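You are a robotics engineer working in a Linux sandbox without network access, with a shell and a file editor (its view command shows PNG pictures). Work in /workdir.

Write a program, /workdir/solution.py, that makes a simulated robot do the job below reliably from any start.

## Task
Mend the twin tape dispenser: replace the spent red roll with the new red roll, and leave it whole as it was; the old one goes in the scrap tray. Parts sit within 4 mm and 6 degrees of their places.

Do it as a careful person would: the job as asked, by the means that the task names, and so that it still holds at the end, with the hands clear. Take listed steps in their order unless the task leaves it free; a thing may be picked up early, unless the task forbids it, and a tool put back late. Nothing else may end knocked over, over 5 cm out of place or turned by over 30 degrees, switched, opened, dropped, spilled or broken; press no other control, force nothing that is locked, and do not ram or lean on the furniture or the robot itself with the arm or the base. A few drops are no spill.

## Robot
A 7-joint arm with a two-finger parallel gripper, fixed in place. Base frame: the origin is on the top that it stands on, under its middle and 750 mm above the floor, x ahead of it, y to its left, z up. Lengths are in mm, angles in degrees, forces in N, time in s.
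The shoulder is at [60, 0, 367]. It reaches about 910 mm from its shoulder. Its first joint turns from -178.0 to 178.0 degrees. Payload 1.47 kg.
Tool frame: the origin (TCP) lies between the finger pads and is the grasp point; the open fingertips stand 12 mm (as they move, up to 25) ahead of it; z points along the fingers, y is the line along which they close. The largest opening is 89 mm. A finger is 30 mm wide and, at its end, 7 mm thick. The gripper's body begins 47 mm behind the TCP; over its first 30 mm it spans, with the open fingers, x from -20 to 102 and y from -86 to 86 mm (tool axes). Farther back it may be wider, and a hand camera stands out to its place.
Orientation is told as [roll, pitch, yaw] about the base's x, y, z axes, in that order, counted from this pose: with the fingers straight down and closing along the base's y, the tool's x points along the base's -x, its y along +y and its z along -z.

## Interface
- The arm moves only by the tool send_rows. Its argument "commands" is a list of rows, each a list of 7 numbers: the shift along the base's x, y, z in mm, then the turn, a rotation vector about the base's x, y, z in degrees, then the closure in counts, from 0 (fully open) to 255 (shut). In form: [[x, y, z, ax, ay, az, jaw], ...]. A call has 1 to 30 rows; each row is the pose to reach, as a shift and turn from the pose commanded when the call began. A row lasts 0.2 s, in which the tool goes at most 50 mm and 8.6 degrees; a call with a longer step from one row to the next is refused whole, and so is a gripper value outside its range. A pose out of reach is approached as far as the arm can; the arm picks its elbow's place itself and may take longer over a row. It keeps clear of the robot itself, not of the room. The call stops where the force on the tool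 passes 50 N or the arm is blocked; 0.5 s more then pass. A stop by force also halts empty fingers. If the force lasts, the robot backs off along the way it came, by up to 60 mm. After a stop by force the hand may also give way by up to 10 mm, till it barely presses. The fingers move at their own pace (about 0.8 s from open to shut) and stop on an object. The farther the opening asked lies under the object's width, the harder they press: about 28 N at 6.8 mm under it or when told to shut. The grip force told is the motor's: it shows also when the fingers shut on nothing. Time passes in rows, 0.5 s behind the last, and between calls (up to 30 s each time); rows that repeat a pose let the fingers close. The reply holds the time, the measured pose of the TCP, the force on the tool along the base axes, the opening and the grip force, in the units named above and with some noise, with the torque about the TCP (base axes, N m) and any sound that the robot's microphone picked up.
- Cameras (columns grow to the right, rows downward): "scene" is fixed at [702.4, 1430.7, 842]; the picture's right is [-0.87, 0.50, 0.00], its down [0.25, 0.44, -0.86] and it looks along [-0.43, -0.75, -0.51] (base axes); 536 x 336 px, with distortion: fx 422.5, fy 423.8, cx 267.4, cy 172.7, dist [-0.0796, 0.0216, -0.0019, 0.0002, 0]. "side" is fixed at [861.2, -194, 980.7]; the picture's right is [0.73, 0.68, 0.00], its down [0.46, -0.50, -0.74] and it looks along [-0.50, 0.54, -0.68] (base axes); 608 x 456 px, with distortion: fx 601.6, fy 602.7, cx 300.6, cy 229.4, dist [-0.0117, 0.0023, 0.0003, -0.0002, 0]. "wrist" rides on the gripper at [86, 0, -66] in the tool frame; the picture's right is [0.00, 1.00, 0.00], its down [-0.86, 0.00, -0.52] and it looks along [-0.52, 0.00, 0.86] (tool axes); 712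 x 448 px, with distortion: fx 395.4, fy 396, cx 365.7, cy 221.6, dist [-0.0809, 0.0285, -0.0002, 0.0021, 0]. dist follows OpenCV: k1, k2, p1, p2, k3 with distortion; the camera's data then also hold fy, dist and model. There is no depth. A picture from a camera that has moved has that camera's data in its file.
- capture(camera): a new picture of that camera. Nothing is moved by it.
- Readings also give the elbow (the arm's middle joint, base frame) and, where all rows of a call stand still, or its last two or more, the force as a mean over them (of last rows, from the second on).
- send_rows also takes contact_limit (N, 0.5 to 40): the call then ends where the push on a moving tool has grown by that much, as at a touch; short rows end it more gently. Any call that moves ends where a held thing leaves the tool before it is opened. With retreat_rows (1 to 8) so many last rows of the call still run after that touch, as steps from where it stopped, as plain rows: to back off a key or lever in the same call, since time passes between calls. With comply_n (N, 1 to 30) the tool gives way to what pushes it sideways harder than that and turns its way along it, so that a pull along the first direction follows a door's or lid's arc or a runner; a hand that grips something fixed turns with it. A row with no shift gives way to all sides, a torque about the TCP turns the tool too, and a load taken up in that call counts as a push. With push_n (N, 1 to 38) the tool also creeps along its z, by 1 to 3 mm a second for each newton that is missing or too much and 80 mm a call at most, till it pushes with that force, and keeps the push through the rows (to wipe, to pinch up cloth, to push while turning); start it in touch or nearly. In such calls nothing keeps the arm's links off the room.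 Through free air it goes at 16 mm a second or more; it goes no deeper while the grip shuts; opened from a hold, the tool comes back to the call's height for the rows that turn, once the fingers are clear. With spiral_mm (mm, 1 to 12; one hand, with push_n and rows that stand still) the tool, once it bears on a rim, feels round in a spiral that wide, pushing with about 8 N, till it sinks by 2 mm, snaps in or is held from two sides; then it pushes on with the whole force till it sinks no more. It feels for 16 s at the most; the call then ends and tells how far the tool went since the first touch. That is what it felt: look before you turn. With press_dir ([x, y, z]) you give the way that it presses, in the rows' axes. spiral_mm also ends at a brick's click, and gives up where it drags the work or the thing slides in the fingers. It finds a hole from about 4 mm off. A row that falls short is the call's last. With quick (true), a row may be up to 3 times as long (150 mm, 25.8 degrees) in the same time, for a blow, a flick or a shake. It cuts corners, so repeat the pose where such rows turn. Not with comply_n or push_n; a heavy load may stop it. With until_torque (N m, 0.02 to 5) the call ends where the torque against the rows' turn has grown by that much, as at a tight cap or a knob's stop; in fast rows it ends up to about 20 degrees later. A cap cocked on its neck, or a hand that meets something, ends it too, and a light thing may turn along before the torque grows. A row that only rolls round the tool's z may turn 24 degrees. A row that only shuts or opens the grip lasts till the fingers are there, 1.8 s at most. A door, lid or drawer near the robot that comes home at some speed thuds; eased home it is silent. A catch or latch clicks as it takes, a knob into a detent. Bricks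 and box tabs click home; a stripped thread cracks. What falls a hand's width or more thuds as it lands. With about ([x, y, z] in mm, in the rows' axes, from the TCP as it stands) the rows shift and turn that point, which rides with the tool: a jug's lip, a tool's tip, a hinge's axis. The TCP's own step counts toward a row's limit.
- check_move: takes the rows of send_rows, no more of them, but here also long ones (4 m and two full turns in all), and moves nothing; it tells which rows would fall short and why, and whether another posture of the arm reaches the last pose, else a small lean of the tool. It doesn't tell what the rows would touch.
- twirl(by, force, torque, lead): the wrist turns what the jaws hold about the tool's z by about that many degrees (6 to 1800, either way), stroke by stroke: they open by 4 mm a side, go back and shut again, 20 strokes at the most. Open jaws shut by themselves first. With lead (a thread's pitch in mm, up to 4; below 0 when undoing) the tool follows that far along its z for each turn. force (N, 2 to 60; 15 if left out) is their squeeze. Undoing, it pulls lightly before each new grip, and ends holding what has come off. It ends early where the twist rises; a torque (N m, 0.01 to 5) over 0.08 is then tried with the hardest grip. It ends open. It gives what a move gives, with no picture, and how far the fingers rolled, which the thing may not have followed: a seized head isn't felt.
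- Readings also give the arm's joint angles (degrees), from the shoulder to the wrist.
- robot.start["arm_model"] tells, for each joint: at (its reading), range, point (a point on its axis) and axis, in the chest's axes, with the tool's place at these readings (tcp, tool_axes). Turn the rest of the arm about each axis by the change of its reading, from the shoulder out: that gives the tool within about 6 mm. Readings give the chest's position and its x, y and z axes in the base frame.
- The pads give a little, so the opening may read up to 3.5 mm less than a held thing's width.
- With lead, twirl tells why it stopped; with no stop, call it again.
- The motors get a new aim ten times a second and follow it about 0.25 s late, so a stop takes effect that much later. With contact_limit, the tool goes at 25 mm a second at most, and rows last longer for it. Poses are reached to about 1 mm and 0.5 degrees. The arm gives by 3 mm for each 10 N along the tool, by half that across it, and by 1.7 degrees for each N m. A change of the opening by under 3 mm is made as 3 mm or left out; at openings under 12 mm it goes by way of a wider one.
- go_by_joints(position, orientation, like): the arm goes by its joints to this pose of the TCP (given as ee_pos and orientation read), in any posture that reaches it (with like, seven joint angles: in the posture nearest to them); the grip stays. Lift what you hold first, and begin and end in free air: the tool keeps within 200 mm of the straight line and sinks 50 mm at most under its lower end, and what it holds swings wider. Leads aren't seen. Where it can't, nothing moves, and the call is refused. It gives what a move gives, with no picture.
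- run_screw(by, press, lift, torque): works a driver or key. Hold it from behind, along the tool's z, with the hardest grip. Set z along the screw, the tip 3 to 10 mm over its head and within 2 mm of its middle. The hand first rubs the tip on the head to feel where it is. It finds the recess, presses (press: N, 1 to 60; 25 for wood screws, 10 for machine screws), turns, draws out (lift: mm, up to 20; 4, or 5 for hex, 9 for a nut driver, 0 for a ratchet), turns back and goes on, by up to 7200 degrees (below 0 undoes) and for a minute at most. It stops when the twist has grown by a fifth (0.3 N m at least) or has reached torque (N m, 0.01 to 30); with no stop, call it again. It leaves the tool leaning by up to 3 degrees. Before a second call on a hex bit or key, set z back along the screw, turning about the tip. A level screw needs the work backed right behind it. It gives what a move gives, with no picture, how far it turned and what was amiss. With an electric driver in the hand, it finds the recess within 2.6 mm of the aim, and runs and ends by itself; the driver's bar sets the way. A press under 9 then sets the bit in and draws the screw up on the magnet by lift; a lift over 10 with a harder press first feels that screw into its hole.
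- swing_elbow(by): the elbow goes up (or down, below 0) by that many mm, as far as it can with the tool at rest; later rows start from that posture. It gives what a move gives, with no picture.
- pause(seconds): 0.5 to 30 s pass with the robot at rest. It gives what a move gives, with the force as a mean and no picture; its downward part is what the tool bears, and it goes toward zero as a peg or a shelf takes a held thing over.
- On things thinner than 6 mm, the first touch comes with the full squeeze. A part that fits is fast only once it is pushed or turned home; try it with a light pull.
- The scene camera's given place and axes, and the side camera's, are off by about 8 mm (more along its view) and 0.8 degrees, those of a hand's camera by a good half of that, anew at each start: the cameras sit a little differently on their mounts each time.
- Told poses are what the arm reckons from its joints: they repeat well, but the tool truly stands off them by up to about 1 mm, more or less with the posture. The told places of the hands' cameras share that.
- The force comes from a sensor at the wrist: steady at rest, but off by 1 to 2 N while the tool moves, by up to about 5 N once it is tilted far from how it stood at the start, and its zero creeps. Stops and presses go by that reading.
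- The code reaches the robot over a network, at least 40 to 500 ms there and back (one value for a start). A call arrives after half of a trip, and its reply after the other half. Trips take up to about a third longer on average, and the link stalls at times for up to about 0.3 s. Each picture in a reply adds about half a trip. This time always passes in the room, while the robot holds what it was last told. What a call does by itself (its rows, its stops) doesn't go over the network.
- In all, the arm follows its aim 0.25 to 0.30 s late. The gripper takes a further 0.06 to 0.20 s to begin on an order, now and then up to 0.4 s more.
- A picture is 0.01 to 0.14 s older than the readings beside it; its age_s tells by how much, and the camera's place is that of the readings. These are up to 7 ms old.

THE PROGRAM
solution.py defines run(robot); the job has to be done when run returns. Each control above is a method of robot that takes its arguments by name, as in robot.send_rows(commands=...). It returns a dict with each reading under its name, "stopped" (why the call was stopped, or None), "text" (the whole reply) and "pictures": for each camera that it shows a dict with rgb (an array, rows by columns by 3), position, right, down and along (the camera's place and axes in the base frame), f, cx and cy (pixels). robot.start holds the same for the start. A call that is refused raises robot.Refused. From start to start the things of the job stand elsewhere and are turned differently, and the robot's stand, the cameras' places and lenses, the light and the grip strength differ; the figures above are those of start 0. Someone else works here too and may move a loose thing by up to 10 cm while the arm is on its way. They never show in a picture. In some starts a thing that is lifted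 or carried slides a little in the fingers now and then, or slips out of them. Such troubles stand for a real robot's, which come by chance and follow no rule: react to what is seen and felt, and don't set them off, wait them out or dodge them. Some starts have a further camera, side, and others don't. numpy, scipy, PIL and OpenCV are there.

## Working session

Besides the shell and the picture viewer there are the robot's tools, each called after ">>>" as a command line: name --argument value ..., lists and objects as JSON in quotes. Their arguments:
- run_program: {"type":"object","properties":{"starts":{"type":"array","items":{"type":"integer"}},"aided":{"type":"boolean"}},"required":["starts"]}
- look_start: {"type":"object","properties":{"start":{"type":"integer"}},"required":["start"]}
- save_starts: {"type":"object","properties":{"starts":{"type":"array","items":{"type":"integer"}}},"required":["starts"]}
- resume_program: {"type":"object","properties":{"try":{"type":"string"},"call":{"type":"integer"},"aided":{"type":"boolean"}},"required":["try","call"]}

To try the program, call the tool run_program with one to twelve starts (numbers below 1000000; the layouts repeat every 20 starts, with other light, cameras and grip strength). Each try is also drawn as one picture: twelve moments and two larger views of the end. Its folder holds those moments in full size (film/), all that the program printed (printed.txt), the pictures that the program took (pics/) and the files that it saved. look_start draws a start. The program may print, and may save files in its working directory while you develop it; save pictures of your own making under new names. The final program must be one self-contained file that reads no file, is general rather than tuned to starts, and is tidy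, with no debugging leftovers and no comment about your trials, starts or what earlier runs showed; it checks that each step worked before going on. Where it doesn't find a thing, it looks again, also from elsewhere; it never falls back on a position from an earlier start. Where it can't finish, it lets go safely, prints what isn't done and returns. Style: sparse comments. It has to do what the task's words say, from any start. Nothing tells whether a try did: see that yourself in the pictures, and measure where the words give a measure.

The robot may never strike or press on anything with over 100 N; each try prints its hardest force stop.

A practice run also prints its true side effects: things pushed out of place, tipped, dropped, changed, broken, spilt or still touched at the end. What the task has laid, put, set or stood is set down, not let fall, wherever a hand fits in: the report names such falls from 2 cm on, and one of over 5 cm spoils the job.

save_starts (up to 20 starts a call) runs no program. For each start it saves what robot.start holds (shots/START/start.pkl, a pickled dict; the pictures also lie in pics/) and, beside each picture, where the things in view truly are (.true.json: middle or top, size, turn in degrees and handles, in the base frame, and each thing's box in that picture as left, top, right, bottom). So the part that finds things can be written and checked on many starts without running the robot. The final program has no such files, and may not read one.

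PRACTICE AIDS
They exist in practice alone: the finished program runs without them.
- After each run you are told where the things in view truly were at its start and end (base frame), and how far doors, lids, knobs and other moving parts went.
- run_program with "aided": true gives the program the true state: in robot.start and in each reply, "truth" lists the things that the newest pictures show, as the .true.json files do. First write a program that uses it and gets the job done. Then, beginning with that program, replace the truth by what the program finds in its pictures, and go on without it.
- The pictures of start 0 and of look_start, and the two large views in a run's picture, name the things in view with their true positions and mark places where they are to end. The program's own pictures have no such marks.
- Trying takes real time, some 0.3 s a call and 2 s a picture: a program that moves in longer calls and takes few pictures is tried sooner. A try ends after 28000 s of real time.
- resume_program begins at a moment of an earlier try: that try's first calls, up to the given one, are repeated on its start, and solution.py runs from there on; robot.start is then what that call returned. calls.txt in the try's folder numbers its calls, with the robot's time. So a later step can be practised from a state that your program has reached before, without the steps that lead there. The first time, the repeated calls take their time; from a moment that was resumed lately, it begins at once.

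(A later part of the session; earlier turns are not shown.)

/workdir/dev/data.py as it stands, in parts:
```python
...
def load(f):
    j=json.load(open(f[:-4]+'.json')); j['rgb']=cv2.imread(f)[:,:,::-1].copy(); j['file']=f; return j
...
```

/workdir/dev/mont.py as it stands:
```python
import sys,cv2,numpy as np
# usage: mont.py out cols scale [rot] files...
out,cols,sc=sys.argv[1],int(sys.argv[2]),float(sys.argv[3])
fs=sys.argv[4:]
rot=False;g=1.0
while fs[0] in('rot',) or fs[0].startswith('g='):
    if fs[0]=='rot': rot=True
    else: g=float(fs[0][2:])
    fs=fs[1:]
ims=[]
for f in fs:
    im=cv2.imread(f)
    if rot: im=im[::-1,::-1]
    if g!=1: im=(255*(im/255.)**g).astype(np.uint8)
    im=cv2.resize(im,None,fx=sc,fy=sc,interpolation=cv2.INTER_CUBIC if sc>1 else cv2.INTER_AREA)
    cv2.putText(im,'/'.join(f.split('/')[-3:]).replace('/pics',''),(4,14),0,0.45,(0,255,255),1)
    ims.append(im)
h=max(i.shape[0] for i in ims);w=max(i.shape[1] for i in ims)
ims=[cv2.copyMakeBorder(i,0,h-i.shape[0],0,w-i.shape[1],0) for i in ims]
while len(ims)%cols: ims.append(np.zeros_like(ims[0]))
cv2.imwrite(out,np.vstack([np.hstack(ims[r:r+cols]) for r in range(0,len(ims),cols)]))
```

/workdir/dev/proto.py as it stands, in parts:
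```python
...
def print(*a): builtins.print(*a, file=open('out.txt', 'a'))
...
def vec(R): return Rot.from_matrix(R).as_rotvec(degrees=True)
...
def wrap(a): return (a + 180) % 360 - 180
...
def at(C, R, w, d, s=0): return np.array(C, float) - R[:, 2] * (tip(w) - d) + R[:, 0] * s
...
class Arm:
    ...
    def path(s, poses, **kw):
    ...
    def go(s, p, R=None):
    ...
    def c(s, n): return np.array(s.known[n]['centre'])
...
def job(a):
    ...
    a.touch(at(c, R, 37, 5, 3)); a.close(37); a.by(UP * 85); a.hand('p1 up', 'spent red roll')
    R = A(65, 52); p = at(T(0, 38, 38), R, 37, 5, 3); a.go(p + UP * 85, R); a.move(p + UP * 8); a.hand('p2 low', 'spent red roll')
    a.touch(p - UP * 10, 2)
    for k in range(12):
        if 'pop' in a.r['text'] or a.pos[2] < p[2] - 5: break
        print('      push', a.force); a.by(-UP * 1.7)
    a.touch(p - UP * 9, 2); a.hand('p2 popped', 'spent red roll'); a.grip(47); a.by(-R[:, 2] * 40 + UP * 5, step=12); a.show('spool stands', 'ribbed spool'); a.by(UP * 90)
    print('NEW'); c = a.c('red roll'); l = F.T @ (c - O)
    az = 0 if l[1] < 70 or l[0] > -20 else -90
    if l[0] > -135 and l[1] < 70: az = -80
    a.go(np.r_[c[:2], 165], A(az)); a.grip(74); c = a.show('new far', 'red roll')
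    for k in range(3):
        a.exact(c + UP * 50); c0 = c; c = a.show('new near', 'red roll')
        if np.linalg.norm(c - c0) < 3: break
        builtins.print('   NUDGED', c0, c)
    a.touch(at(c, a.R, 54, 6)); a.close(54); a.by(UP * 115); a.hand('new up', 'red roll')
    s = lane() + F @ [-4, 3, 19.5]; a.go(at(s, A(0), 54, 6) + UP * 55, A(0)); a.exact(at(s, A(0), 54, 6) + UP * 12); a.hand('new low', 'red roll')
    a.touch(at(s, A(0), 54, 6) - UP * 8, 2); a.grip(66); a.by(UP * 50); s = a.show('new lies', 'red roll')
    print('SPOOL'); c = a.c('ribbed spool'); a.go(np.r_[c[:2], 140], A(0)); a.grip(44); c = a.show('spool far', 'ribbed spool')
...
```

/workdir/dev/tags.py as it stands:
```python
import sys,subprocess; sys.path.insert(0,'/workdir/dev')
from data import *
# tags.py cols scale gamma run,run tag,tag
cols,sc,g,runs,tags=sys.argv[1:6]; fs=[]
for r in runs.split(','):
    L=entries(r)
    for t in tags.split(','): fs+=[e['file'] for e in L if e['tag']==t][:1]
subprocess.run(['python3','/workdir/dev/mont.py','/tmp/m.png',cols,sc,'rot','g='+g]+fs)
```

View /tmp/m.png

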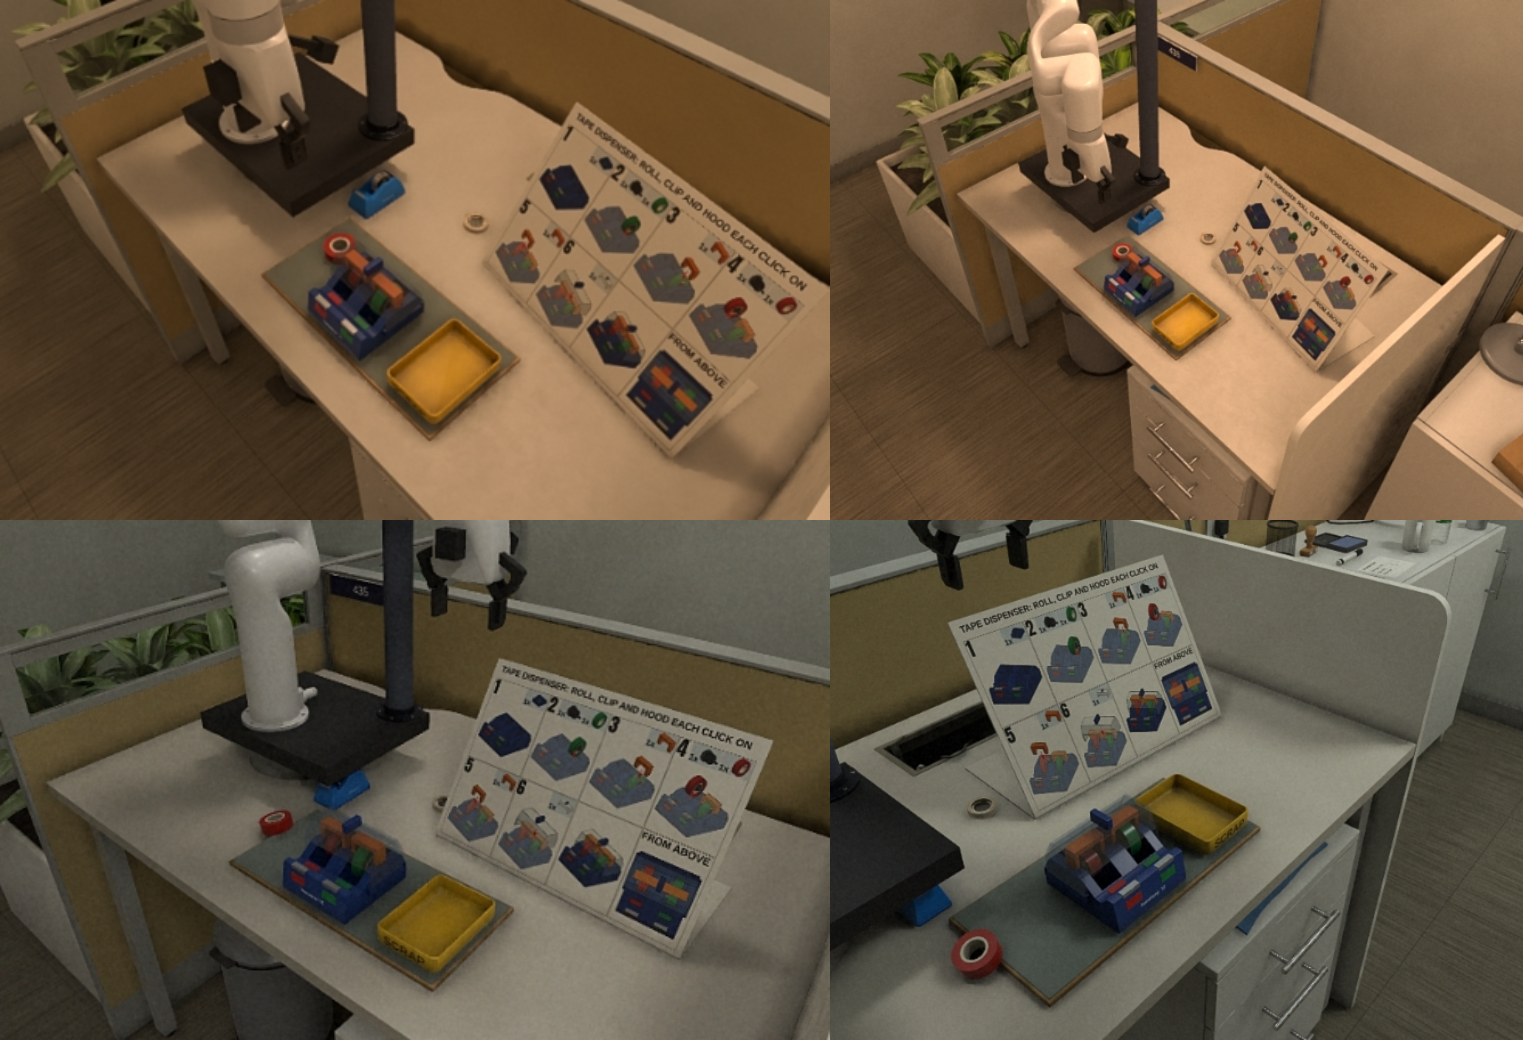

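```bash
cd /workdir
python3 - <<'E'
s=open('dev/proto.py').read()
old=s[s.index("    az = 0 if l[1] < 70"):s.index("    a.go(np.r_[c[:2], 165], A(az))")]
new='''    a.go(np.r_[c[:2], 165], A(0)); ok = []
    for lean in (0, 15, -15, 30):
        line = ''
        for az in range(-180, 180, 30):
            R = A(az, lean); p = at(c, R, 54, 6)
            t = a.robot.check_move(commands=[[0, 0, 0, *map(float, vec(R @ a.R.T)), 43], [*map(float, p - a.p), *map(float, vec(R @ a.R.T)), 43]])['text']
            good = 'every row is in reach' in t
            line += ' %d:%s' % (az, 'ok' if good else 'X')
            if not good and lean == 0: print(az, t[:330])
            if good and lean == 0: ok.append(az)
        print(lean, line)
    az = 0 if l[1] < 70 or l[0] > -20 else -90
    if l[0] > -135 and l[1] < 70: az = -80
    az = min(ok, key=lambda x: abs(wrap(x - az)))
'''
s=s.replace(old,new)
open('dev/proto.py','w').write(s); open('solution.py','w').write(s)
E
```

```text
(no output)
```

>>> run_program --starts '[16,113,108,0,115,103]' --aided true

```text
start 16: the program ran to its end; ended at 156 s after 161 calls; force stops 0; side effects: none; picture: runs/024_start16/film.png
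truly, at the start (base frame, mm): ribbed spool middle [130.0, 379.0, 54.0], turned 64.0 degrees; green roll middle [130.0, 441.0, 54.0], turned 61.0 degrees; spool clip middle [130.0, 441.0, 74.0], turned 90.0 degrees; red roll middle [100.0, 286.0, 20.0], turned -3.0 degrees; spool clip middle [130.0, 379.0, 74.0], turned 90.0 degrees; dust hood middle [129.0, 410.0, 77.0], turned 90.0 degrees; spent red roll middle [130.0, 379.0, 54.0], turned 64.0 degrees; scrap tray top [140.0, 572.0, 14.0], turned 90.0 degrees; twin tape dispenser middle [150.0, 410.0, 37.0], turned 90.0 degrees; tape work board middle [130.0, 430.0, 5.0], turned 90.0 degrees; tape spool middle [-49.0, 224.0, 33.0], turned 118.0 degrees; nearly used-up tape roll middle [-49.0, 221.0, 33.0], turned 106.0 degrees; tape dispenser middle [-34.0, 224.0, 22.0], turned 91.0 degrees; scrap tray middle [140.0, 572.0, 24.0], turned 90.0 degrees
truly, at the end (base frame, mm): ribbed spool middle [104.0, 570.0, 38.0], turned 150.0 degrees; green roll middle [130.0, 441.0, 54.0], turned 180.0 degrees; spool clip middle [130.0, 441.0, 74.0], turned 90.0 degrees; red roll middle [100.0, 286.0, 20.0], turned -3.0 degrees; spool clip middle [210.0, 710.0, 25.0], turned -90.0 degrees; dust hood middle [80.0, 685.0, 35.0], turned -180.0 degrees; spent red roll middle [103.0, 571.0, 24.0], turned 150.0 degrees; scrap tray top [140.0, 572.0, 14.0], turned 90.0 degrees; twin tape dispenser middle [150.0, 410.0, 37.0], turned 90.0 degrees; tape dispenser middle [-34.0, 224.0, 22.0], turned 91.0 degrees; tape work board middle [130.0, 430.0, 5.0], turned 90.0 degrees; tape spool middle [-49.0, 224.0, 33.0], turned 118.0 degrees; nearly used-up tape roll middle [-49.0, 221.0, 33.0], turned 106.0 degrees; full tape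 roll middle [-117.0, 393.0, 6.0], turned 90.0 degrees; scrap tray middle [140.0, 572.0, 24.0], turned 90.0 degrees
truly, parts that move: top pedestal drawer slides from 0 (shut) to 405 (open) mm: 0 at the start, 0 to 0 on the way, 0 at the end; cable hatch flap turns from 0 (shut) to 100 (open) degrees: 37 at the start, 37 to 37 on the way, 37 at the end
FAILED reach new near

start 113: the program ran to its end; ended at 142 s after 165 calls; force stops 0; side effects: none; picture: runs/024_start113/film.png
truly, at the start (base frame, mm): green roll middle [230.0, 391.0, 54.0], turned 67.0 degrees; spool clip middle [230.0, 391.0, 74.0], turned 90.0 degrees; red roll middle [215.0, 168.0, 16.0], turned -87.0 degrees; spool clip middle [230.0, 329.0, 74.0], turned 90.0 degrees; dust hood middle [229.0, 360.0, 77.0], turned 90.0 degrees; spent red roll middle [230.0, 329.0, 54.0], turned 67.0 degrees; scrap tray top [240.0, 522.0, 14.0], turned 90.0 degrees; twin tape dispenser middle [250.0, 360.0, 37.0], turned 90.0 degrees; tape work board middle [230.0, 380.0, 5.0], turned 90.0 degrees
truly, at the end (base frame, mm): ribbed spool middle [201.0, 521.0, 38.0], turned 149.0 degrees; green roll middle [230.0, 391.0, 54.0], turned 175.0 degrees; spool clip middle [230.0, 391.0, 74.0], turned 90.0 degrees; red roll middle [215.0, 106.0, 10.0], turned -89.0 degrees; spool clip middle [310.0, 660.0, 25.0], turned -90.0 degrees; dust hood middle [180.0, 636.0, 35.0], turned 180.0 degrees; spent red roll middle [202.0, 521.0, 24.0], turned 149.0 degrees; scrap tray top [240.0, 522.0, 14.0], turned 90.0 degrees; tape dispenser middle [66.0, 174.0, 22.0], turned 91.0 degrees; twin tape dispenser middle [250.0, 360.0, 37.0], turned 90.0 degrees; tape work board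 middle [230.0, 380.0, 5.0], turned 90.0 degrees; full tape roll middle [-17.0, 343.0, 6.0], turned 90.0 degrees; scrap tray middle [240.0, 522.0, 24.0], turned 90.0 degrees
truly, parts that move: top pedestal drawer slides from 0 (shut) to 405 (open) mm: 0 at the start, 0 to 0 on the way, 0 at the end; cable hatch flap turns from 0 (shut) to 100 (open) degrees: 37 at the start, 37 to 37 on the way, 37 at the end
   NUDGED [215. 168.  16.] [215. 106.  10.]
FAILED reach new near

start 108: the program ran to its end; ended at 280 s after 288 calls; force stops 0; side effects: none; picture: runs/024_start108/film.png
truly, at the start (base frame, mm): ribbed spool middle [391.0, 20.0, 54.0], turned -25.0 degrees; ribbed spool middle [329.0, 20.0, 54.0], turned -24.0 degrees; green roll middle [391.0, 20.0, 54.0], turned -25.0 degrees; spool clip middle [391.0, 20.0, 74.0], turned 0.0 degrees; red roll middle [263.0, 123.0, 17.0], turned 114.0 degrees; spool clip middle [329.0, 20.0, 74.0], turned 0.0 degrees; dust hood middle [360.0, 21.0, 77.0], turned 0.0 degrees; spent red roll middle [329.0, 20.0, 54.0], turned -24.0 degrees; scrap tray top [522.0, 10.0, 14.0], turned 0.0 degrees; full tape roll middle [343.0, 267.0, 6.0], turned 0.0 degrees; twin tape dispenser middle [360.0, 0.0, 37.0], turned 0.0 degrees; tape dispenser leaflet middle [698.0, 255.0, 133.0], turned 5.0 degrees; tape work board middle [380.0, 20.0, 5.0], turned 0.0 degrees; tape spool middle [174.0, 198.0, 33.0], turned 28.0 degrees; scrap tray middle [522.0, 10.0, 24.0], turned 0.0 degrees; nearly used-up tape roll middle [171.0, 198.0, 33.0], turned 16.0 degrees
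truly, at the end (base frame, mm): ribbed spool middle [391.0, 20.0, 54.0], turned -81.0 degrees; ribbed spool middle [330.0, 20.0, 54.0], turned -90.0 degrees; green roll middle [391.0, 20.0, 54.0], turned -81.0 degrees; spool clip middle [391.0, 20.0, 74.0], turned 0.0 degrees; red roll middle [330.0, 20.0, 54.0], turned -90.0 degrees; spool clip middle [329.0, 20.0, 74.0], turned 0.0 degrees; dust hood middle [360.0, 21.0, 77.0], turned 0.0 degrees; spent red roll middle [521.0, 48.0, 24.0], turned 59.0 degrees; scrap tray top [522.0, 10.0, 14.0], turned 0.0 degrees; twin tape dispenser middle [360.0, 0.0, 37.0], turned 0.0 degrees; tape work board middle [380.0, 20.0, 5.0], turned 0.0 degrees; scrap tray middle [522.0, 10.0, 24.0], turned 0.0 degrees; tape spool middle [174.0, 198.0, 33.0], turned 28.0 degrees; tape dispenser middle [174.0, 184.0, 22.0], turned 1.0 degrees; nearly used-up tape roll middle [171.0, 198.0, 33.0], turned 16.0 degrees; nearly used-up tape end middle [171.0, 187.0, 18.0], turned -179.0 degrees
truly, parts that move: top pedestal drawer slides from 0 (shut) to 405 (open) mm: 0 at the start, 0 to 0 on the way, 0 at the end
   NUDGED [263. 123.  17.] [286. 180.  10.]
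   NUDGED [286. 180.  10.] [293. 197.  10.]
DONE

start 0: the program ran to its end; ended at 159 s after 163 calls; force stops 0; side effects: none; picture: runs/024_start0/film.png
truly, at the start (base frame, mm): ribbed spool middle [180.0, 329.0, 54.0], turned 67.0 degrees; green roll middle [180.0, 391.0, 54.0], turned 64.0 degrees; spool clip middle [180.0, 391.0, 74.0], turned 90.0 degrees; red roll middle [240.0, 200.0, 20.0], turned 159.0 degrees; spool clip middle [180.0, 329.0, 74.0], turned 90.0 degrees; dust hood middle [179.0, 360.0, 77.0], turned 90.0 degrees; spent red roll middle [180.0, 329.0, 54.0], turned 67.0 degrees; scrap tray top [190.0, 522.0, 14.0], turned 90.0 degrees; twin tape dispenser middle [200.0, 360.0, 37.0], turned 90.0 degrees; tape work board middle [180.0, 380.0, 5.0], turned 90.0 degrees; scrap tray middle [190.0, 522.0, 24.0], turned 90.0 degrees
truly, at the end (base frame, mm): ribbed spool middle [151.0, 521.0, 38.0], turned 151.0 degrees; green roll middle [179.0, 391.0, 54.0], turned 178.0 degrees; spool clip middle [179.0, 391.0, 74.0], turned 90.0 degrees; red roll middle [176.0, 220.0, 20.0], turned 159.0 degrees; spool clip middle [260.0, 661.0, 25.0], turned -90.0 degrees; dust hood middle [130.0, 636.0, 35.0], turned -180.0 degrees; spent red roll middle [152.0, 521.0, 24.0], turned 149.0 degrees; scrap tray top [190.0, 522.0, 14.0], turned 90.0 degrees; twin tape dispenser middle [200.0, 360.0, 37.0], turned 90.0 degrees; tape work board middle [180.0, 380.0, 5.0], turned 90.0 degrees; tape dispenser middle [16.0, 174.0, 22.0], turned 91.0 degrees; full tape roll middle [-67.0, 343.0, 6.0], turned 90.0 degrees; scrap tray middle [190.0, 522.0, 24.0], turned 90.0 degrees
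truly, parts that move: top pedestal drawer slides from 0 (shut) to 405 (open) mm: 0 at the start, 0 to 0 on the way, 0 at the end; cable hatch flap turns from 0 (shut) to 100 (open) degrees: 37 at the start, 37 to 37 on the way, 37 at the end
SLIP clip low [-1.2 -0.4 35.8] [-7.  -0.7 39.1] 90 18.0
   NUDGED [240. 200.  20.] [176. 220.  20.]
FAILED reach new near

start 115: the program ran to its end; ended at 382 s after 294 calls; force stops 0; side effects: none; picture: runs/024_start115/film.png
truly, at the start (base frame, mm): ribbed spool middle [230.0, 441.0, 54.0], turned 65.0 degrees; ribbed spool middle [230.0, 379.0, 54.0], turned 65.0 degrees; green roll middle [230.0, 441.0, 54.0], turned 65.0 degrees; spool clip middle [230.0, 441.0, 74.0], turned 90.0 degrees; red roll middle [132.0, 435.0, 18.0], turned 38.0 degrees; spool clip middle [230.0, 379.0, 74.0], turned 90.0 degrees; dust hood middle [229.0, 410.0, 77.0], turned 90.0 degrees; spent red roll middle [230.0, 379.0, 54.0], turned 65.0 degrees; scrap tray top [240.0, 572.0, 14.0], turned 90.0 degrees; tape spool middle [51.0, 224.0, 33.0], turned 118.0 degrees; nearly used-up tape roll middle [51.0, 221.0, 33.0], turned 106.0 degrees; full tape roll middle [-17.0, 393.0, 6.0], turned 90.0 degrees; tape dispenser middle [66.0, 224.0, 22.0], turned 91.0 degrees; twin tape dispenser middle [250.0, 410.0, 37.0], turned 90.0 degrees; tape work board middle [230.0, 430.0, 5.0], turned 90.0 degrees; scrap tray middle [240.0, 572.0, 24.0], turned 90.0 degrees
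truly, at the end (base frame, mm): ribbed spool middle [230.0, 441.0, 54.0], turned 180.0 degrees; ribbed spool middle [230.0, 381.0, 54.0], turned 0.0 degrees; green roll middle [230.0, 441.0, 54.0], turned 180.0 degrees; spool clip middle [230.0, 441.0, 74.0], turned 90.0 degrees; red roll middle [230.0, 381.0, 54.0], turned -180.0 degrees; spool clip middle [230.0, 379.0, 74.0], turned 90.0 degrees; dust hood middle [229.0, 410.0, 77.0], turned 90.0 degrees; spent red roll middle [204.0, 572.0, 24.0], turned 150.0 degrees; scrap tray top [240.0, 573.0, 14.0], turned 90.0 degrees; twin tape dispenser middle [250.0, 410.0, 37.0], turned 90.0 degrees; tape work board middle [230.0, 431.0, 5.0], turned 90.0 degrees; scrap tray middle [240.0, 573.0, 24.0], turned 90.0 degrees; tape spool middle [51.0, 224.0, 33.0], turned 118.0 degrees; tape dispenser middle [66.0, 224.0, 22.0], turned 91.0 degrees; nearly used-up tape roll middle [51.0, 221.0, 33.0], turned 106.0 degrees; full tape roll middle [-17.0, 393.0, 6.0], turned 90.0 degrees
truly, parts that move: top pedestal drawer slides from 0 (shut) to 405 (open) mm: 0 at the start, 0 to 0 on the way, 0 at the end; cable hatch flap turns from 0 (shut) to 100 (open) degrees: 37 at the start, 37 to 37 on the way, 37 at the end
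DONE

start 103: the program ran to its end; ended at 351 s after 286 calls; force stops 0; side effects: none; picture: runs/024_start103/film.png
truly, at the start (base frame, mm): ribbed spool middle [441.0, -230.0, 54.0], turned -30.0 degrees; ribbed spool middle [379.0, -230.0, 54.0], turned -27.0 degrees; green roll middle [441.0, -230.0, 54.0], turned -30.0 degrees; spool clip middle [441.0, -230.0, 74.0], turned 0.0 degrees; red roll middle [296.0, -156.0, 20.0], turned 178.0 degrees; spool clip middle [379.0, -230.0, 74.0], turned 0.0 degrees; dust hood middle [410.0, -229.0, 77.0], turned 0.0 degrees; spent red roll middle [379.0, -230.0, 54.0], turned -27.0 degrees; scrap tray top [572.0, -240.0, 14.0], turned 0.0 degrees; twin tape dispenser middle [410.0, -250.0, 37.0], turned 0.0 degrees; tape work board middle [430.0, -230.0, 5.0], turned 0.0 degrees; scrap tray middle [572.0, -240.0, 24.0], turned 0.0 degrees; full tape roll middle [393.0, 17.0, 6.0], turned 0.0 degrees; full tape end middle [372.0, 25.0, 6.0], turned 152.0 degrees; tape dispenser leaflet middle [692.0, -9.0, 133.0], turned 2.0 degrees; tape spool middle [224.0, -52.0, 33.0], turned 28.0 degrees
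truly, at the end (base frame, mm): ribbed spool middle [441.0, -230.0, 54.0], turned 86.0 degrees; ribbed spool middle [380.0, -230.0, 54.0], turned -90.0 degrees; green roll middle [441.0, -230.0, 54.0], turned 86.0 degrees; spool clip middle [441.0, -230.0, 74.0], turned 0.0 degrees; red roll middle [380.0, -230.0, 54.0], turned 90.0 degrees; spool clip middle [379.0, -230.0, 74.0], turned 0.0 degrees; dust hood middle [410.0, -229.0, 77.0], turned 0.0 degrees; spent red roll middle [571.0, -204.0, 24.0], turned 59.0 degrees; scrap tray top [572.0, -240.0, 14.0], turned 0.0 degrees; twin tape dispenser middle [410.0, -250.0, 37.0], turned 0.0 degrees; tape work board middle [430.0, -230.0, 5.0], turned 0.0 degrees; scrap tray middle [572.0, -240.0, 24.0], turned 0.0 degrees; tape spool middle [224.0, -52.0, 33.0], turned 28.0 degrees; tape dispenser middle [224.0, -66.0, 22.0], turned 1.0 degrees; nearly used-up tape roll middle [221.0, -52.0, 33.0], turned 16.0 degrees; full tape roll middle [393.0, 17.0, 6.0], turned 0.0 degrees
truly, parts that move: top pedestal drawer slides from 0 (shut) to 405 (open) mm: 0 at the start, 0 to 0 on the way, 0 at the end
DONE
```

```bash
cd /workdir && mkdir -p dev/data && for r in runs/024_*; do mkdir -p dev/data/$(basename $r); cp -r $r/pics dev/data/$(basename $r)/p; cp $r/log.json dev/data/$(basename $r)/; done; du -sh dev/data; for s in 16 113 0 108; do echo == $s; sed -n '/^NEW/,/^SPOOL/p' runs/024_start$s/out.txt | cut -c1-420 | head -22; done
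```

```text
145M	dev/data
== 16
NEW
-180 would fall short: row 2 (row 2: the arm would meet the robot's body; short by 4.0 mm and 0.0 degrees; no clear posture reaches the last pose from here; it does with the tool turned by [-15.0, 0.0, 0.0] degrees about the base axes)
-90 would fall short: row 2 (row 2: the arm would meet the robot's body; short by 21.0 mm and 0.0 degrees; no clear posture reaches the last pose from here; it does with the tool turned by [-11.0, -11.0, 0.0] degrees about the base axes)
90 would fall short: row 2 (row 2: the arm would meet the robot's body; short by 21.0 mm and 0.0 degrees; no clear posture reaches the last pose from here; it does with the tool turned by [-15.0, 0.0, 0.0] degrees about the base axes)
0  -180:X -150:ok -120:ok -90:X -60:ok -30:ok 0:ok 30:ok 60:ok 90:X 120:ok 150:ok
15  -180:ok -150:ok -120:ok -90:X -60:X -30:X 0:X 30:X 60:X 90:X 120:ok 150:ok
-15  -180:X -150:X -120:X -90:X -60:ok -30:ok 0:ok 30:ok 60:ok 90:X 120:X 150:X
30  -180:ok -150:ok -120:ok -90:X -60:X -30:X 0:X 30:X 60:X 90:X 120:ok 150:ok
   new far 148.1 red roll [100.0, 286.0, 20.0] -3.0 0
   new near 149.8 red roll [100.0, 286.0, 20.0] -3.0 0
       152.5 ["out of reach, approached as far as the arm can: row 8 (row 8: the arm would meet the robot's body; short by 3.0 mm and 0.0 degrees)"] [-0.1 -0.1 -0.1]
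FAILED reach
ribbed spool [104.0, 570.0, 38.0] 175
spool clip [210.0, 710.0, 25.0] 90
dust hood [80.0, 685.0, 35.0] 0
red roll [100.0, 286.0, 20.0] 0
spent red roll [103.0, 571.0, 24.0] 180
== 113
NEW
60 would fall short: row 2 (row 2: the arm would meet the robot's body; short by 7.0 mm and 0.0 degrees; no clear posture reaches the last pose from here; it does with the tool turned by [-13.0, 8.0, 0.0] degrees about the base axes)
90 would fall short: row 2 (row 2: the arm would meet the robot's body; short by 7.0 mm and 0.0 degrees; no clear posture reaches the last pose from here; it does with the tool turned by [-11.0, 11.0, 0.0] degrees about the base axes)
120 would fall short: row 2 (row 2: the arm would meet the robot's body; short by 7.0 mm and 0.0 degrees; no clear posture reaches the last pose from here; it does with the tool turned by [-14.0, 4.0, 0.0] degrees about the base axes)
0  -180:ok -150:ok -120:ok -90:ok -60:ok -30:ok 0:ok 30:ok 60:X 90:X 120:X 150:ok
15  -180:ok -150:ok -120:X -90:X -60:X -30:X 0:ok 30:ok 60:ok 90:ok 120:ok 150:ok
-15  -180:X -150:ok -120:ok -90:ok -60:ok -30:ok 0:ok 30:ok 60:X 90:X 120:X 150:X
30  -180:ok -150:X -120:X -90:X -60:X -30:X 0:X 30:ok 60:ok 90:ok 120:ok 150:ok
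   new far 133.5 red roll [215.0, 168.0, 16.0] -87.0 14
   new near 134.9 red roll [215.0, 106.0, 10.0] -89.0 0
   new near 136.4 red roll [215.0, 106.0, 10.0] -89.0 0
       139.3 ["out of reach, approached as far as the arm can: row 5 (row 5: the arm would meet the robot's body; short by 4.0 mm and 0.0 degrees)"] [-0.1  0.1  0.6]
FAILED reach
ribbed spool [201.0, 521.0, 38.0] 177
spool clip [310.0, 660.0, 25.0] 90
dust hood [180.0, 636.0, 35.0] 0
red roll [215.0, 106.0, 10.0] 0
spent red roll [202.0, 521.0, 24.0] 180
== 0
NEW
0  -180:ok -150:ok -120:ok -90:ok -60:ok -30:ok 0:ok 30:ok 60:ok 90:ok 120:ok 150:ok
15  -180:ok -150:ok -120:ok -90:ok -60:ok -30:ok 0:ok 30:ok 60:ok 90:ok 120:ok 150:ok
-15  -180:X -150:ok -120:ok -90:ok -60:ok -30:ok 0:ok 30:ok 60:ok 90:X 120:X 150:ok
30  -180:ok -150:ok -120:ok -90:X -60:X -30:ok 0:ok 30:ok 60:ok 90:ok 120:ok 150:ok
   new far 151.5 red roll [240.0, 200.0, 20.0] 159.0 0
   new near 153.2 red roll [176.0, 220.0, 20.0] 159.0 0
       154.7 ["out of reach, approached as far as the arm can: row 2 (row 2: the arm would meet the robot's body; short by 25.0 mm and 0.0 degrees)"] [0.5 0.1 0.3]
FAILED reach
ribbed spool [151.0, 521.0, 38.0] 171
spool clip [260.0, 661.0, 25.0] 90
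dust hood [130.0, 636.0, 35.0] 0
red roll [176.0, 220.0, 20.0] 0
spent red roll [152.0, 521.0, 24.0] 180
== 108
NEW
      go [ -1.  -1.  -1. 149.  34.  48. -61.] [ -3.  -1.   2. 149.  34.  48. -61.]
      go [ 31. -29.   0. 174.   0.  35.  31.] [ 31. -30.   0. 175.   0.  35.  31.]
-180 would fall short: row 1, 2 (row 1: the arm would meet the robot's body; short by 0.0 mm and 8.0 degrees; another posture of the arm reaches the last pose)
-150 would fall short: row 2 (row 2: the arm can't take that pose from this posture; short by 55.0 mm and 0.0 degrees; another posture of the arm reaches the last pose)
0  -180:X -150:X -120:ok -90:ok -60:ok -30:ok 0:ok 30:ok 60:ok 90:ok 120:ok 150:ok
15  -180:ok -150:ok -120:ok -90:ok -60:ok -30:ok 0:ok 30:ok 60:ok 90:ok 120:ok 150:ok
-15  -180:X -150:X -120:X -90:ok -60:ok -30:ok 0:ok 30:ok 60:ok 90:ok 120:ok 150:ok
30  -180:ok -150:ok -120:ok -90:ok -60:ok -30:ok 0:X 30:X 60:X 90:ok 120:ok 150:ok
   new far 127.8 red roll [263.0, 123.0, 17.0] 114.0 16
   new near 129.2 red roll [286.0, 180.0, 10.0] 98.0 1
   new near 130.3 red roll [293.0, 197.0, 10.0] 97.0 0
   new near 131.2 red roll [293.0, 197.0, 10.0] 97.0 0
      closed 53.6 27.7 [0.2 0.3 0.4]
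   new up 137.3 in hand [-0.1  0.2 16.8] yaw 97.0 tilt 0 w 53.6 j [40.9, -7.9, -0.8, 162.4, -0.5, 25.5, 130.5]
   new low 141.7 in hand [ 1.5 -0.5 16.8] yaw -174.0 tilt 0 w 53.6 j [5.9, -3.8, -1.0, 170.0, 0.3, 13.9, 4.9]
   new lies 146.1 red roll [327.0, 24.0, 74.0] -174.0 0
SPOOL
```

```bash
cd /workdir && cat dev/tri.py | head -40; python3 - <<'E'
import json,numpy as np,cv2,glob
def ray(j,u,v):
    K=np.array([[j['f'],0,j['cx']],[0,j.get('fy',j['f']),j['cy']],[0,0,1]])
    x,y=cv2.undistortPoints(np.array([[[u,v]]],float),K,np.array(j['dist']))[0,0]
    return np.array(j['position']),np.array(j['right'])*x+np.array(j['down'])*y+np.array(j['along'])
for s,pts in ((13,[(203,198),(330,258),(429,194)]),(16,[(184,108),(295,193),(412,140)])):
    j=json.load(open(f'shots/{s}/pics/000_scene.json')); h=cv2.imread(f'shots/{s}/pics/000_scene.png').shape[0]
    for z in (60,80,100,120):
        o=[]
        for u,v in pts:
            c,d=ray(j,u*h/520,v*h/520); o.append((c+d*(z-c[2])/d[2]).round())
        print(s,z,o)
import pickle
st=pickle.load(open('shots/0/start.pkl','rb')); print(st['arm_model']); print(st.keys()); print({k:v for k,v in st['pictures']['wrist'].items() if k!='rgb'})
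E
```

```text
import json,numpy as np,cv2
from scipy.optimize import least_squares
from scipy.spatial.transform import Rotation as Rot
def cam(f):
    j=json.load(open(f)); j['R']=np.array([j['right'],j['down'],j['along']]).T; j['position']=np.array(j['position']); return j
def proj(c,P,d):
    R=c['R']@Rot.from_rotvec(d[3:],degrees=True).as_matrix(); o=c['position']+c['R']@d[:3]
    q=(np.atleast_2d(P)-o)@R; x,y=q[:,0]/q[:,2],q[:,1]/q[:,2]; k1,k2,p1,p2,k3=c['dist']; r=x*x+y*y; g=1+r*(k1+r*k2)
    return np.c_[c['f']*(x*g+2*p1*x*y+p2*(r+2*x*x))+c['cx'],c['fy']*(y*g+p1*(r+2*y*y)+2*p2*x*y)+c['cy']]
A=cam('runs/004_start0/pics/118_wrist.json');B=cam('runs/004_start0/pics/113_wrist.json')
L=lambda x,y:np.array([80+x/2.4-.5,20+y/2.4-.5]); Rr=lambda x,y:np.array([200+(x-960)/2.4-.5,20+y/2.4-.5])
pts={'gl fo':((232,211),(1797,233)),'gl fi':((391,209),(1761,410)),'gl bi':((391,264),(1702,409)),'gl bo':((235,267),(1731,233)),
'rl fi':((611,206),(1714,605)),'rl fo':((777,205),(1687,721)),'rl bo':((777,265),(1638,720)),'rl bi':((612,265),(1659,605)),
'gb fo':((177,57),(2005,255)),'gb fi':((365,51),(1940,456)),'gb bi':((367,115),(1880,456)),'gb bo':((179,119),(1938,255)),
'rb fi':((595,48),(1869,646)),'rb bi':((596,109),(1816,646)),'gw fo':((212,285),(1716,205)),'gw fi':((414,284),(1679,432)),'gw bi':((414,775),(1124,488)),
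'rw fi':((588,283),(1646,591)),'rw fo':((798,283),(1616,738)),'rw bi':((590,780),(1146,650)),'rw bo':((800,780),(1170,806)),
'cl fo':((16,572),(1473,240)),'cl fi':((406,568),(1449,679)),'cl bi':((402,714),(1287,679)),'cl bo':((33,709),(1263,240)),'front':((77,70),(2035,112)),
'knee gw i':((394,440),(1530,492)),'knee o':((92,445),(1560,118)),'valley':((136,212),(1830,95))}
W=lambda p:np.array([199.3-p[1],359.3+p[0],p[2]])
names=list(pts)
def res(v):
    d=v[:6];P=v[6:].reshape(-1,3);r=[d[:3]/4,d[3:]/.45]
    for n,p in zip(names,P):
        w=0.2 if n[:2] in('kn','va') else 1
        r+=[w*(proj(A,W(p),d)[0]-L(*pts[n][0])),w*(proj(B,W(p),d)[0]-Rr(*pts[n][1]))]
    c=P[[names.index('cl '+k) for k in('fo','fi','bi','bo')]]
    r.append((c.mean(0)-[31,20,91])/.4)
    return np.concatenate(r)
s=least_squares(res,np.r_[np.zeros(6),np.tile([0,0,50.],len(names))],loss='soft_l1')
print(s.x[:6].round(2),np.abs(s.fun).mean())
for n,p in zip(names,s.x[6:].reshape(-1,3)): print(n,p.round(1),end='; ')
d=s.x[:6]
def onz(c,uv,z):
    return least_squares(lambda p:proj(c,W([*p,z]),d)[0]-uv,[0,0]).x.round(1)
print()
for n,q in {'slot in f':(528,548),'slot in b':(528,628),'slot out f':(864,548),'slot out b':(864,625),'well in':(580,548),'well out':(808,548),'side':(898,548),'backknee':(850,700)}.items(): print(n,onz(A,L(*q),64))
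for n,q in {'roll l':(628,570),'roll r':(763,570),}.items(): print(n,onz(A,L(*q),72.5))
print('flange',onz(A,L(799,570),69),'axle',onz(A,L(538,575),55),onz(A,L(850,575),55), onz(A,L(600,563),54),onz(A,L(600,585),54))
for n,q in {'ledge a':(1038,48),'ledge b':(1072,48),'ledge c':(1648,45),'ledge d':(1680,48)}.items(): print(n,onz(B,Rr(*q),46))
print('backknee',onz(B,Rr(1110,170),64), 'back',onz(B,Rr(1025,95),52))
13 60 [array([ 107., -204.,   60.]), array([110., 174.,  60.]), array([-202.,  147.,   60.])]
13 80 [array([ 130., -165.,   80.]), array([133., 199.,  80.]), array([-168.,  173.,   80.])]
13 100 [array([ 153., -127.,  100.]), array([156., 224., 100.]), array([-134.,  199.,  100.])]
13 120 [array([176., -89., 120.]), array([179., 249., 120.]), array([-101.,  225.,  120.])]
16 60 [array([ 111., -182.,   60.]), array([ 95., 166.,  60.]), array([-148.,  200.,   60.])]
16 80 [array([ 122., -154.,   80.]), array([105., 185.,  80.]), array([-131.,  218.,   80.])]
16 100 [array([ 132., -126.,  100.]), array([116., 204., 100.]), array([-114.,  236.,  100.])]
16 120 [array([142., -98., 120.]), array([126., 222., 120.]), array([-97., 254., 120.])]
{'at': [35.96, -3.05, 5.57, 117.64, 0.39, 65.31, -138.65], 'range': [[-175.0, 175.0], [-116.0, 118.0], [-175.0, 175.0], [-3.0, 181.0], [-175.0, 175.0], [-95.0, 178.0], [-175.0, 175.0]], 'point': [[60.0, 0.0, 0.0], [60.0, 0.0, 0.0], [47.4, -9.1, 292.6], [86.6, 25.6, 295.4], [344.2, 253.2, 223.2], [344.2, 253.2, 223.2], [401.3, 303.5, 126.3]], 'axis': [[0.0, 0.0, 1.0], [-0.5873, 0.8094, 0.0], [-0.043, -0.0312, 0.9986], [-0.6629, 0.7487, -0.0052], [0.6821, 0.6011, -0.4165], [-0.6607, 0.7506, 0.0011], [0.0003, 0.0017, -1.0]], 'slides': [False, False, False, False, False, False, False], 'tcp': [401.3, 303.8, -23.5], 'tool_axes': [[-1.0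, 0.0, -0.0003], [0.0, 1.0, 0.0017], [0.0003, 0.0017, -1.0]]}
dict_keys(['stopped', 'text', 'time_s', 'ee_pos', 'orientation', 'ft_force', 'torque', 'grip_width', 'grasp_force', 'joint angles', 'elbow', 'chest position', 'chest axes', 'pictures', 'arm_model'])
{'position': array([315.4, 304.3, 408.8]), 'right': array([-0.0016,  1.    ,  0.0012]), 'down': array([8.564e-01, 8.000e-04, 5.164e-01]), 'along': array([ 0.5164,  0.0019, -0.8564]), 'f': 395.4, 'cx': 365.7, 'cy': 221.6, 'fy': 396.0, 'dist': array([-0.0809,  0.0285, -0.0002,  0.0021,  0.    ]), 'model': 'radial', 'age_s': 0.041}
```

```bash
cd /workdir && cat > dev/data.py <<'E'
import json,glob,os,numpy as np,cv2
def load(f):
    j=json.load(open(f[:-4]+'.json')); j['rgb']=cv2.imread(f)[:,:,::-1].copy(); j['file']=f; return j
def entries(run):
    d='/workdir/dev/data/'+run; sub='/p/'
    if not os.path.isdir(d): d='/workdir/runs/'+run; sub='/pics/'
    L=json.load(open(d+'/log.json')); fs=[f for f in sorted(glob.glob(d+sub+'*.png')) if not os.path.basename(f).startswith('000')]
    k=0
    for e in L:
        while k<len(fs):
            f=fs[k]; k+=1
            if f.endswith(e['cam']+'.png') and np.abs(np.array(json.load(open(f[:-4]+'.json'))['position'])-e['at']).max()<0.11: e['file']=f; break
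    return L
E
sed -i "s#cv2.putText(im,'/'.join(f.split('/')\[-3:\]).replace('/pics','')#cv2.putText(im,'/'.join(f.split('/')[-3:]).replace('/pics','').replace('_wrist.png','')#" dev/mont.py
python3 dev/tags.py 3 0.72 0.8 024_start115 "over0,over1,over2,cal0,cal1,cal2,cal3,cal4,hood near,hood grip,hood low,hood parked"
```

```text
(no output)
```

View /tmp/m.png

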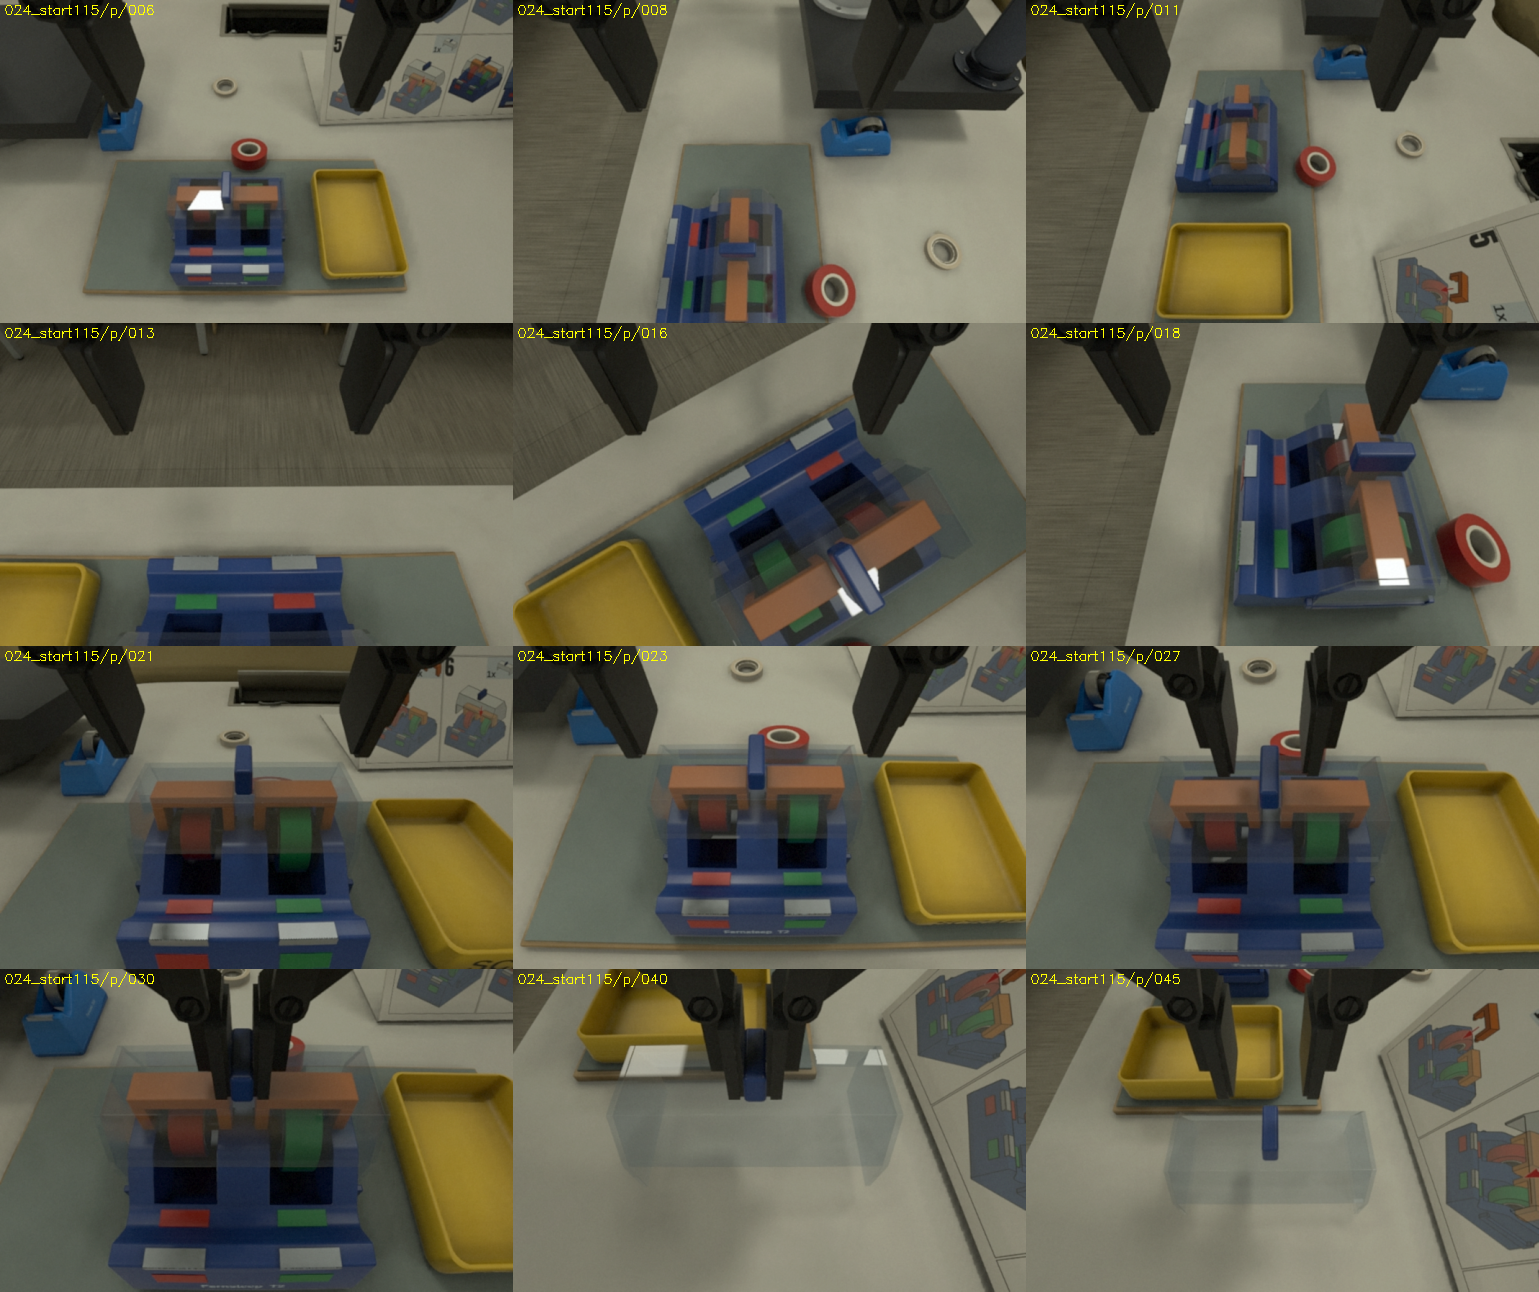

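```bash
cd /workdir && python3 dev/tags.py 4 0.55 0.8 024_start115 "clip top,clip far,clip near,clip up,clip low,clip parked,old far,old near,old up,tray,old stands,old stands2,p1 near,p1 up,p2 low,spool stands,new far,new near,new up,new lies"; cp /tmp/m.png /tmp/m1.png; python3 dev/tags.py 4 0.55 0.8 024_start115 "spool far,spool near,spool up,spool over,spool low,spool sits,clicked,p2 near,p2 up,new stands,new stands2,face near,face over,face low,seated,clip2 far,clip2 over,clip2 low,hood2 far,hood2 low"
```

```text
(no output)
```

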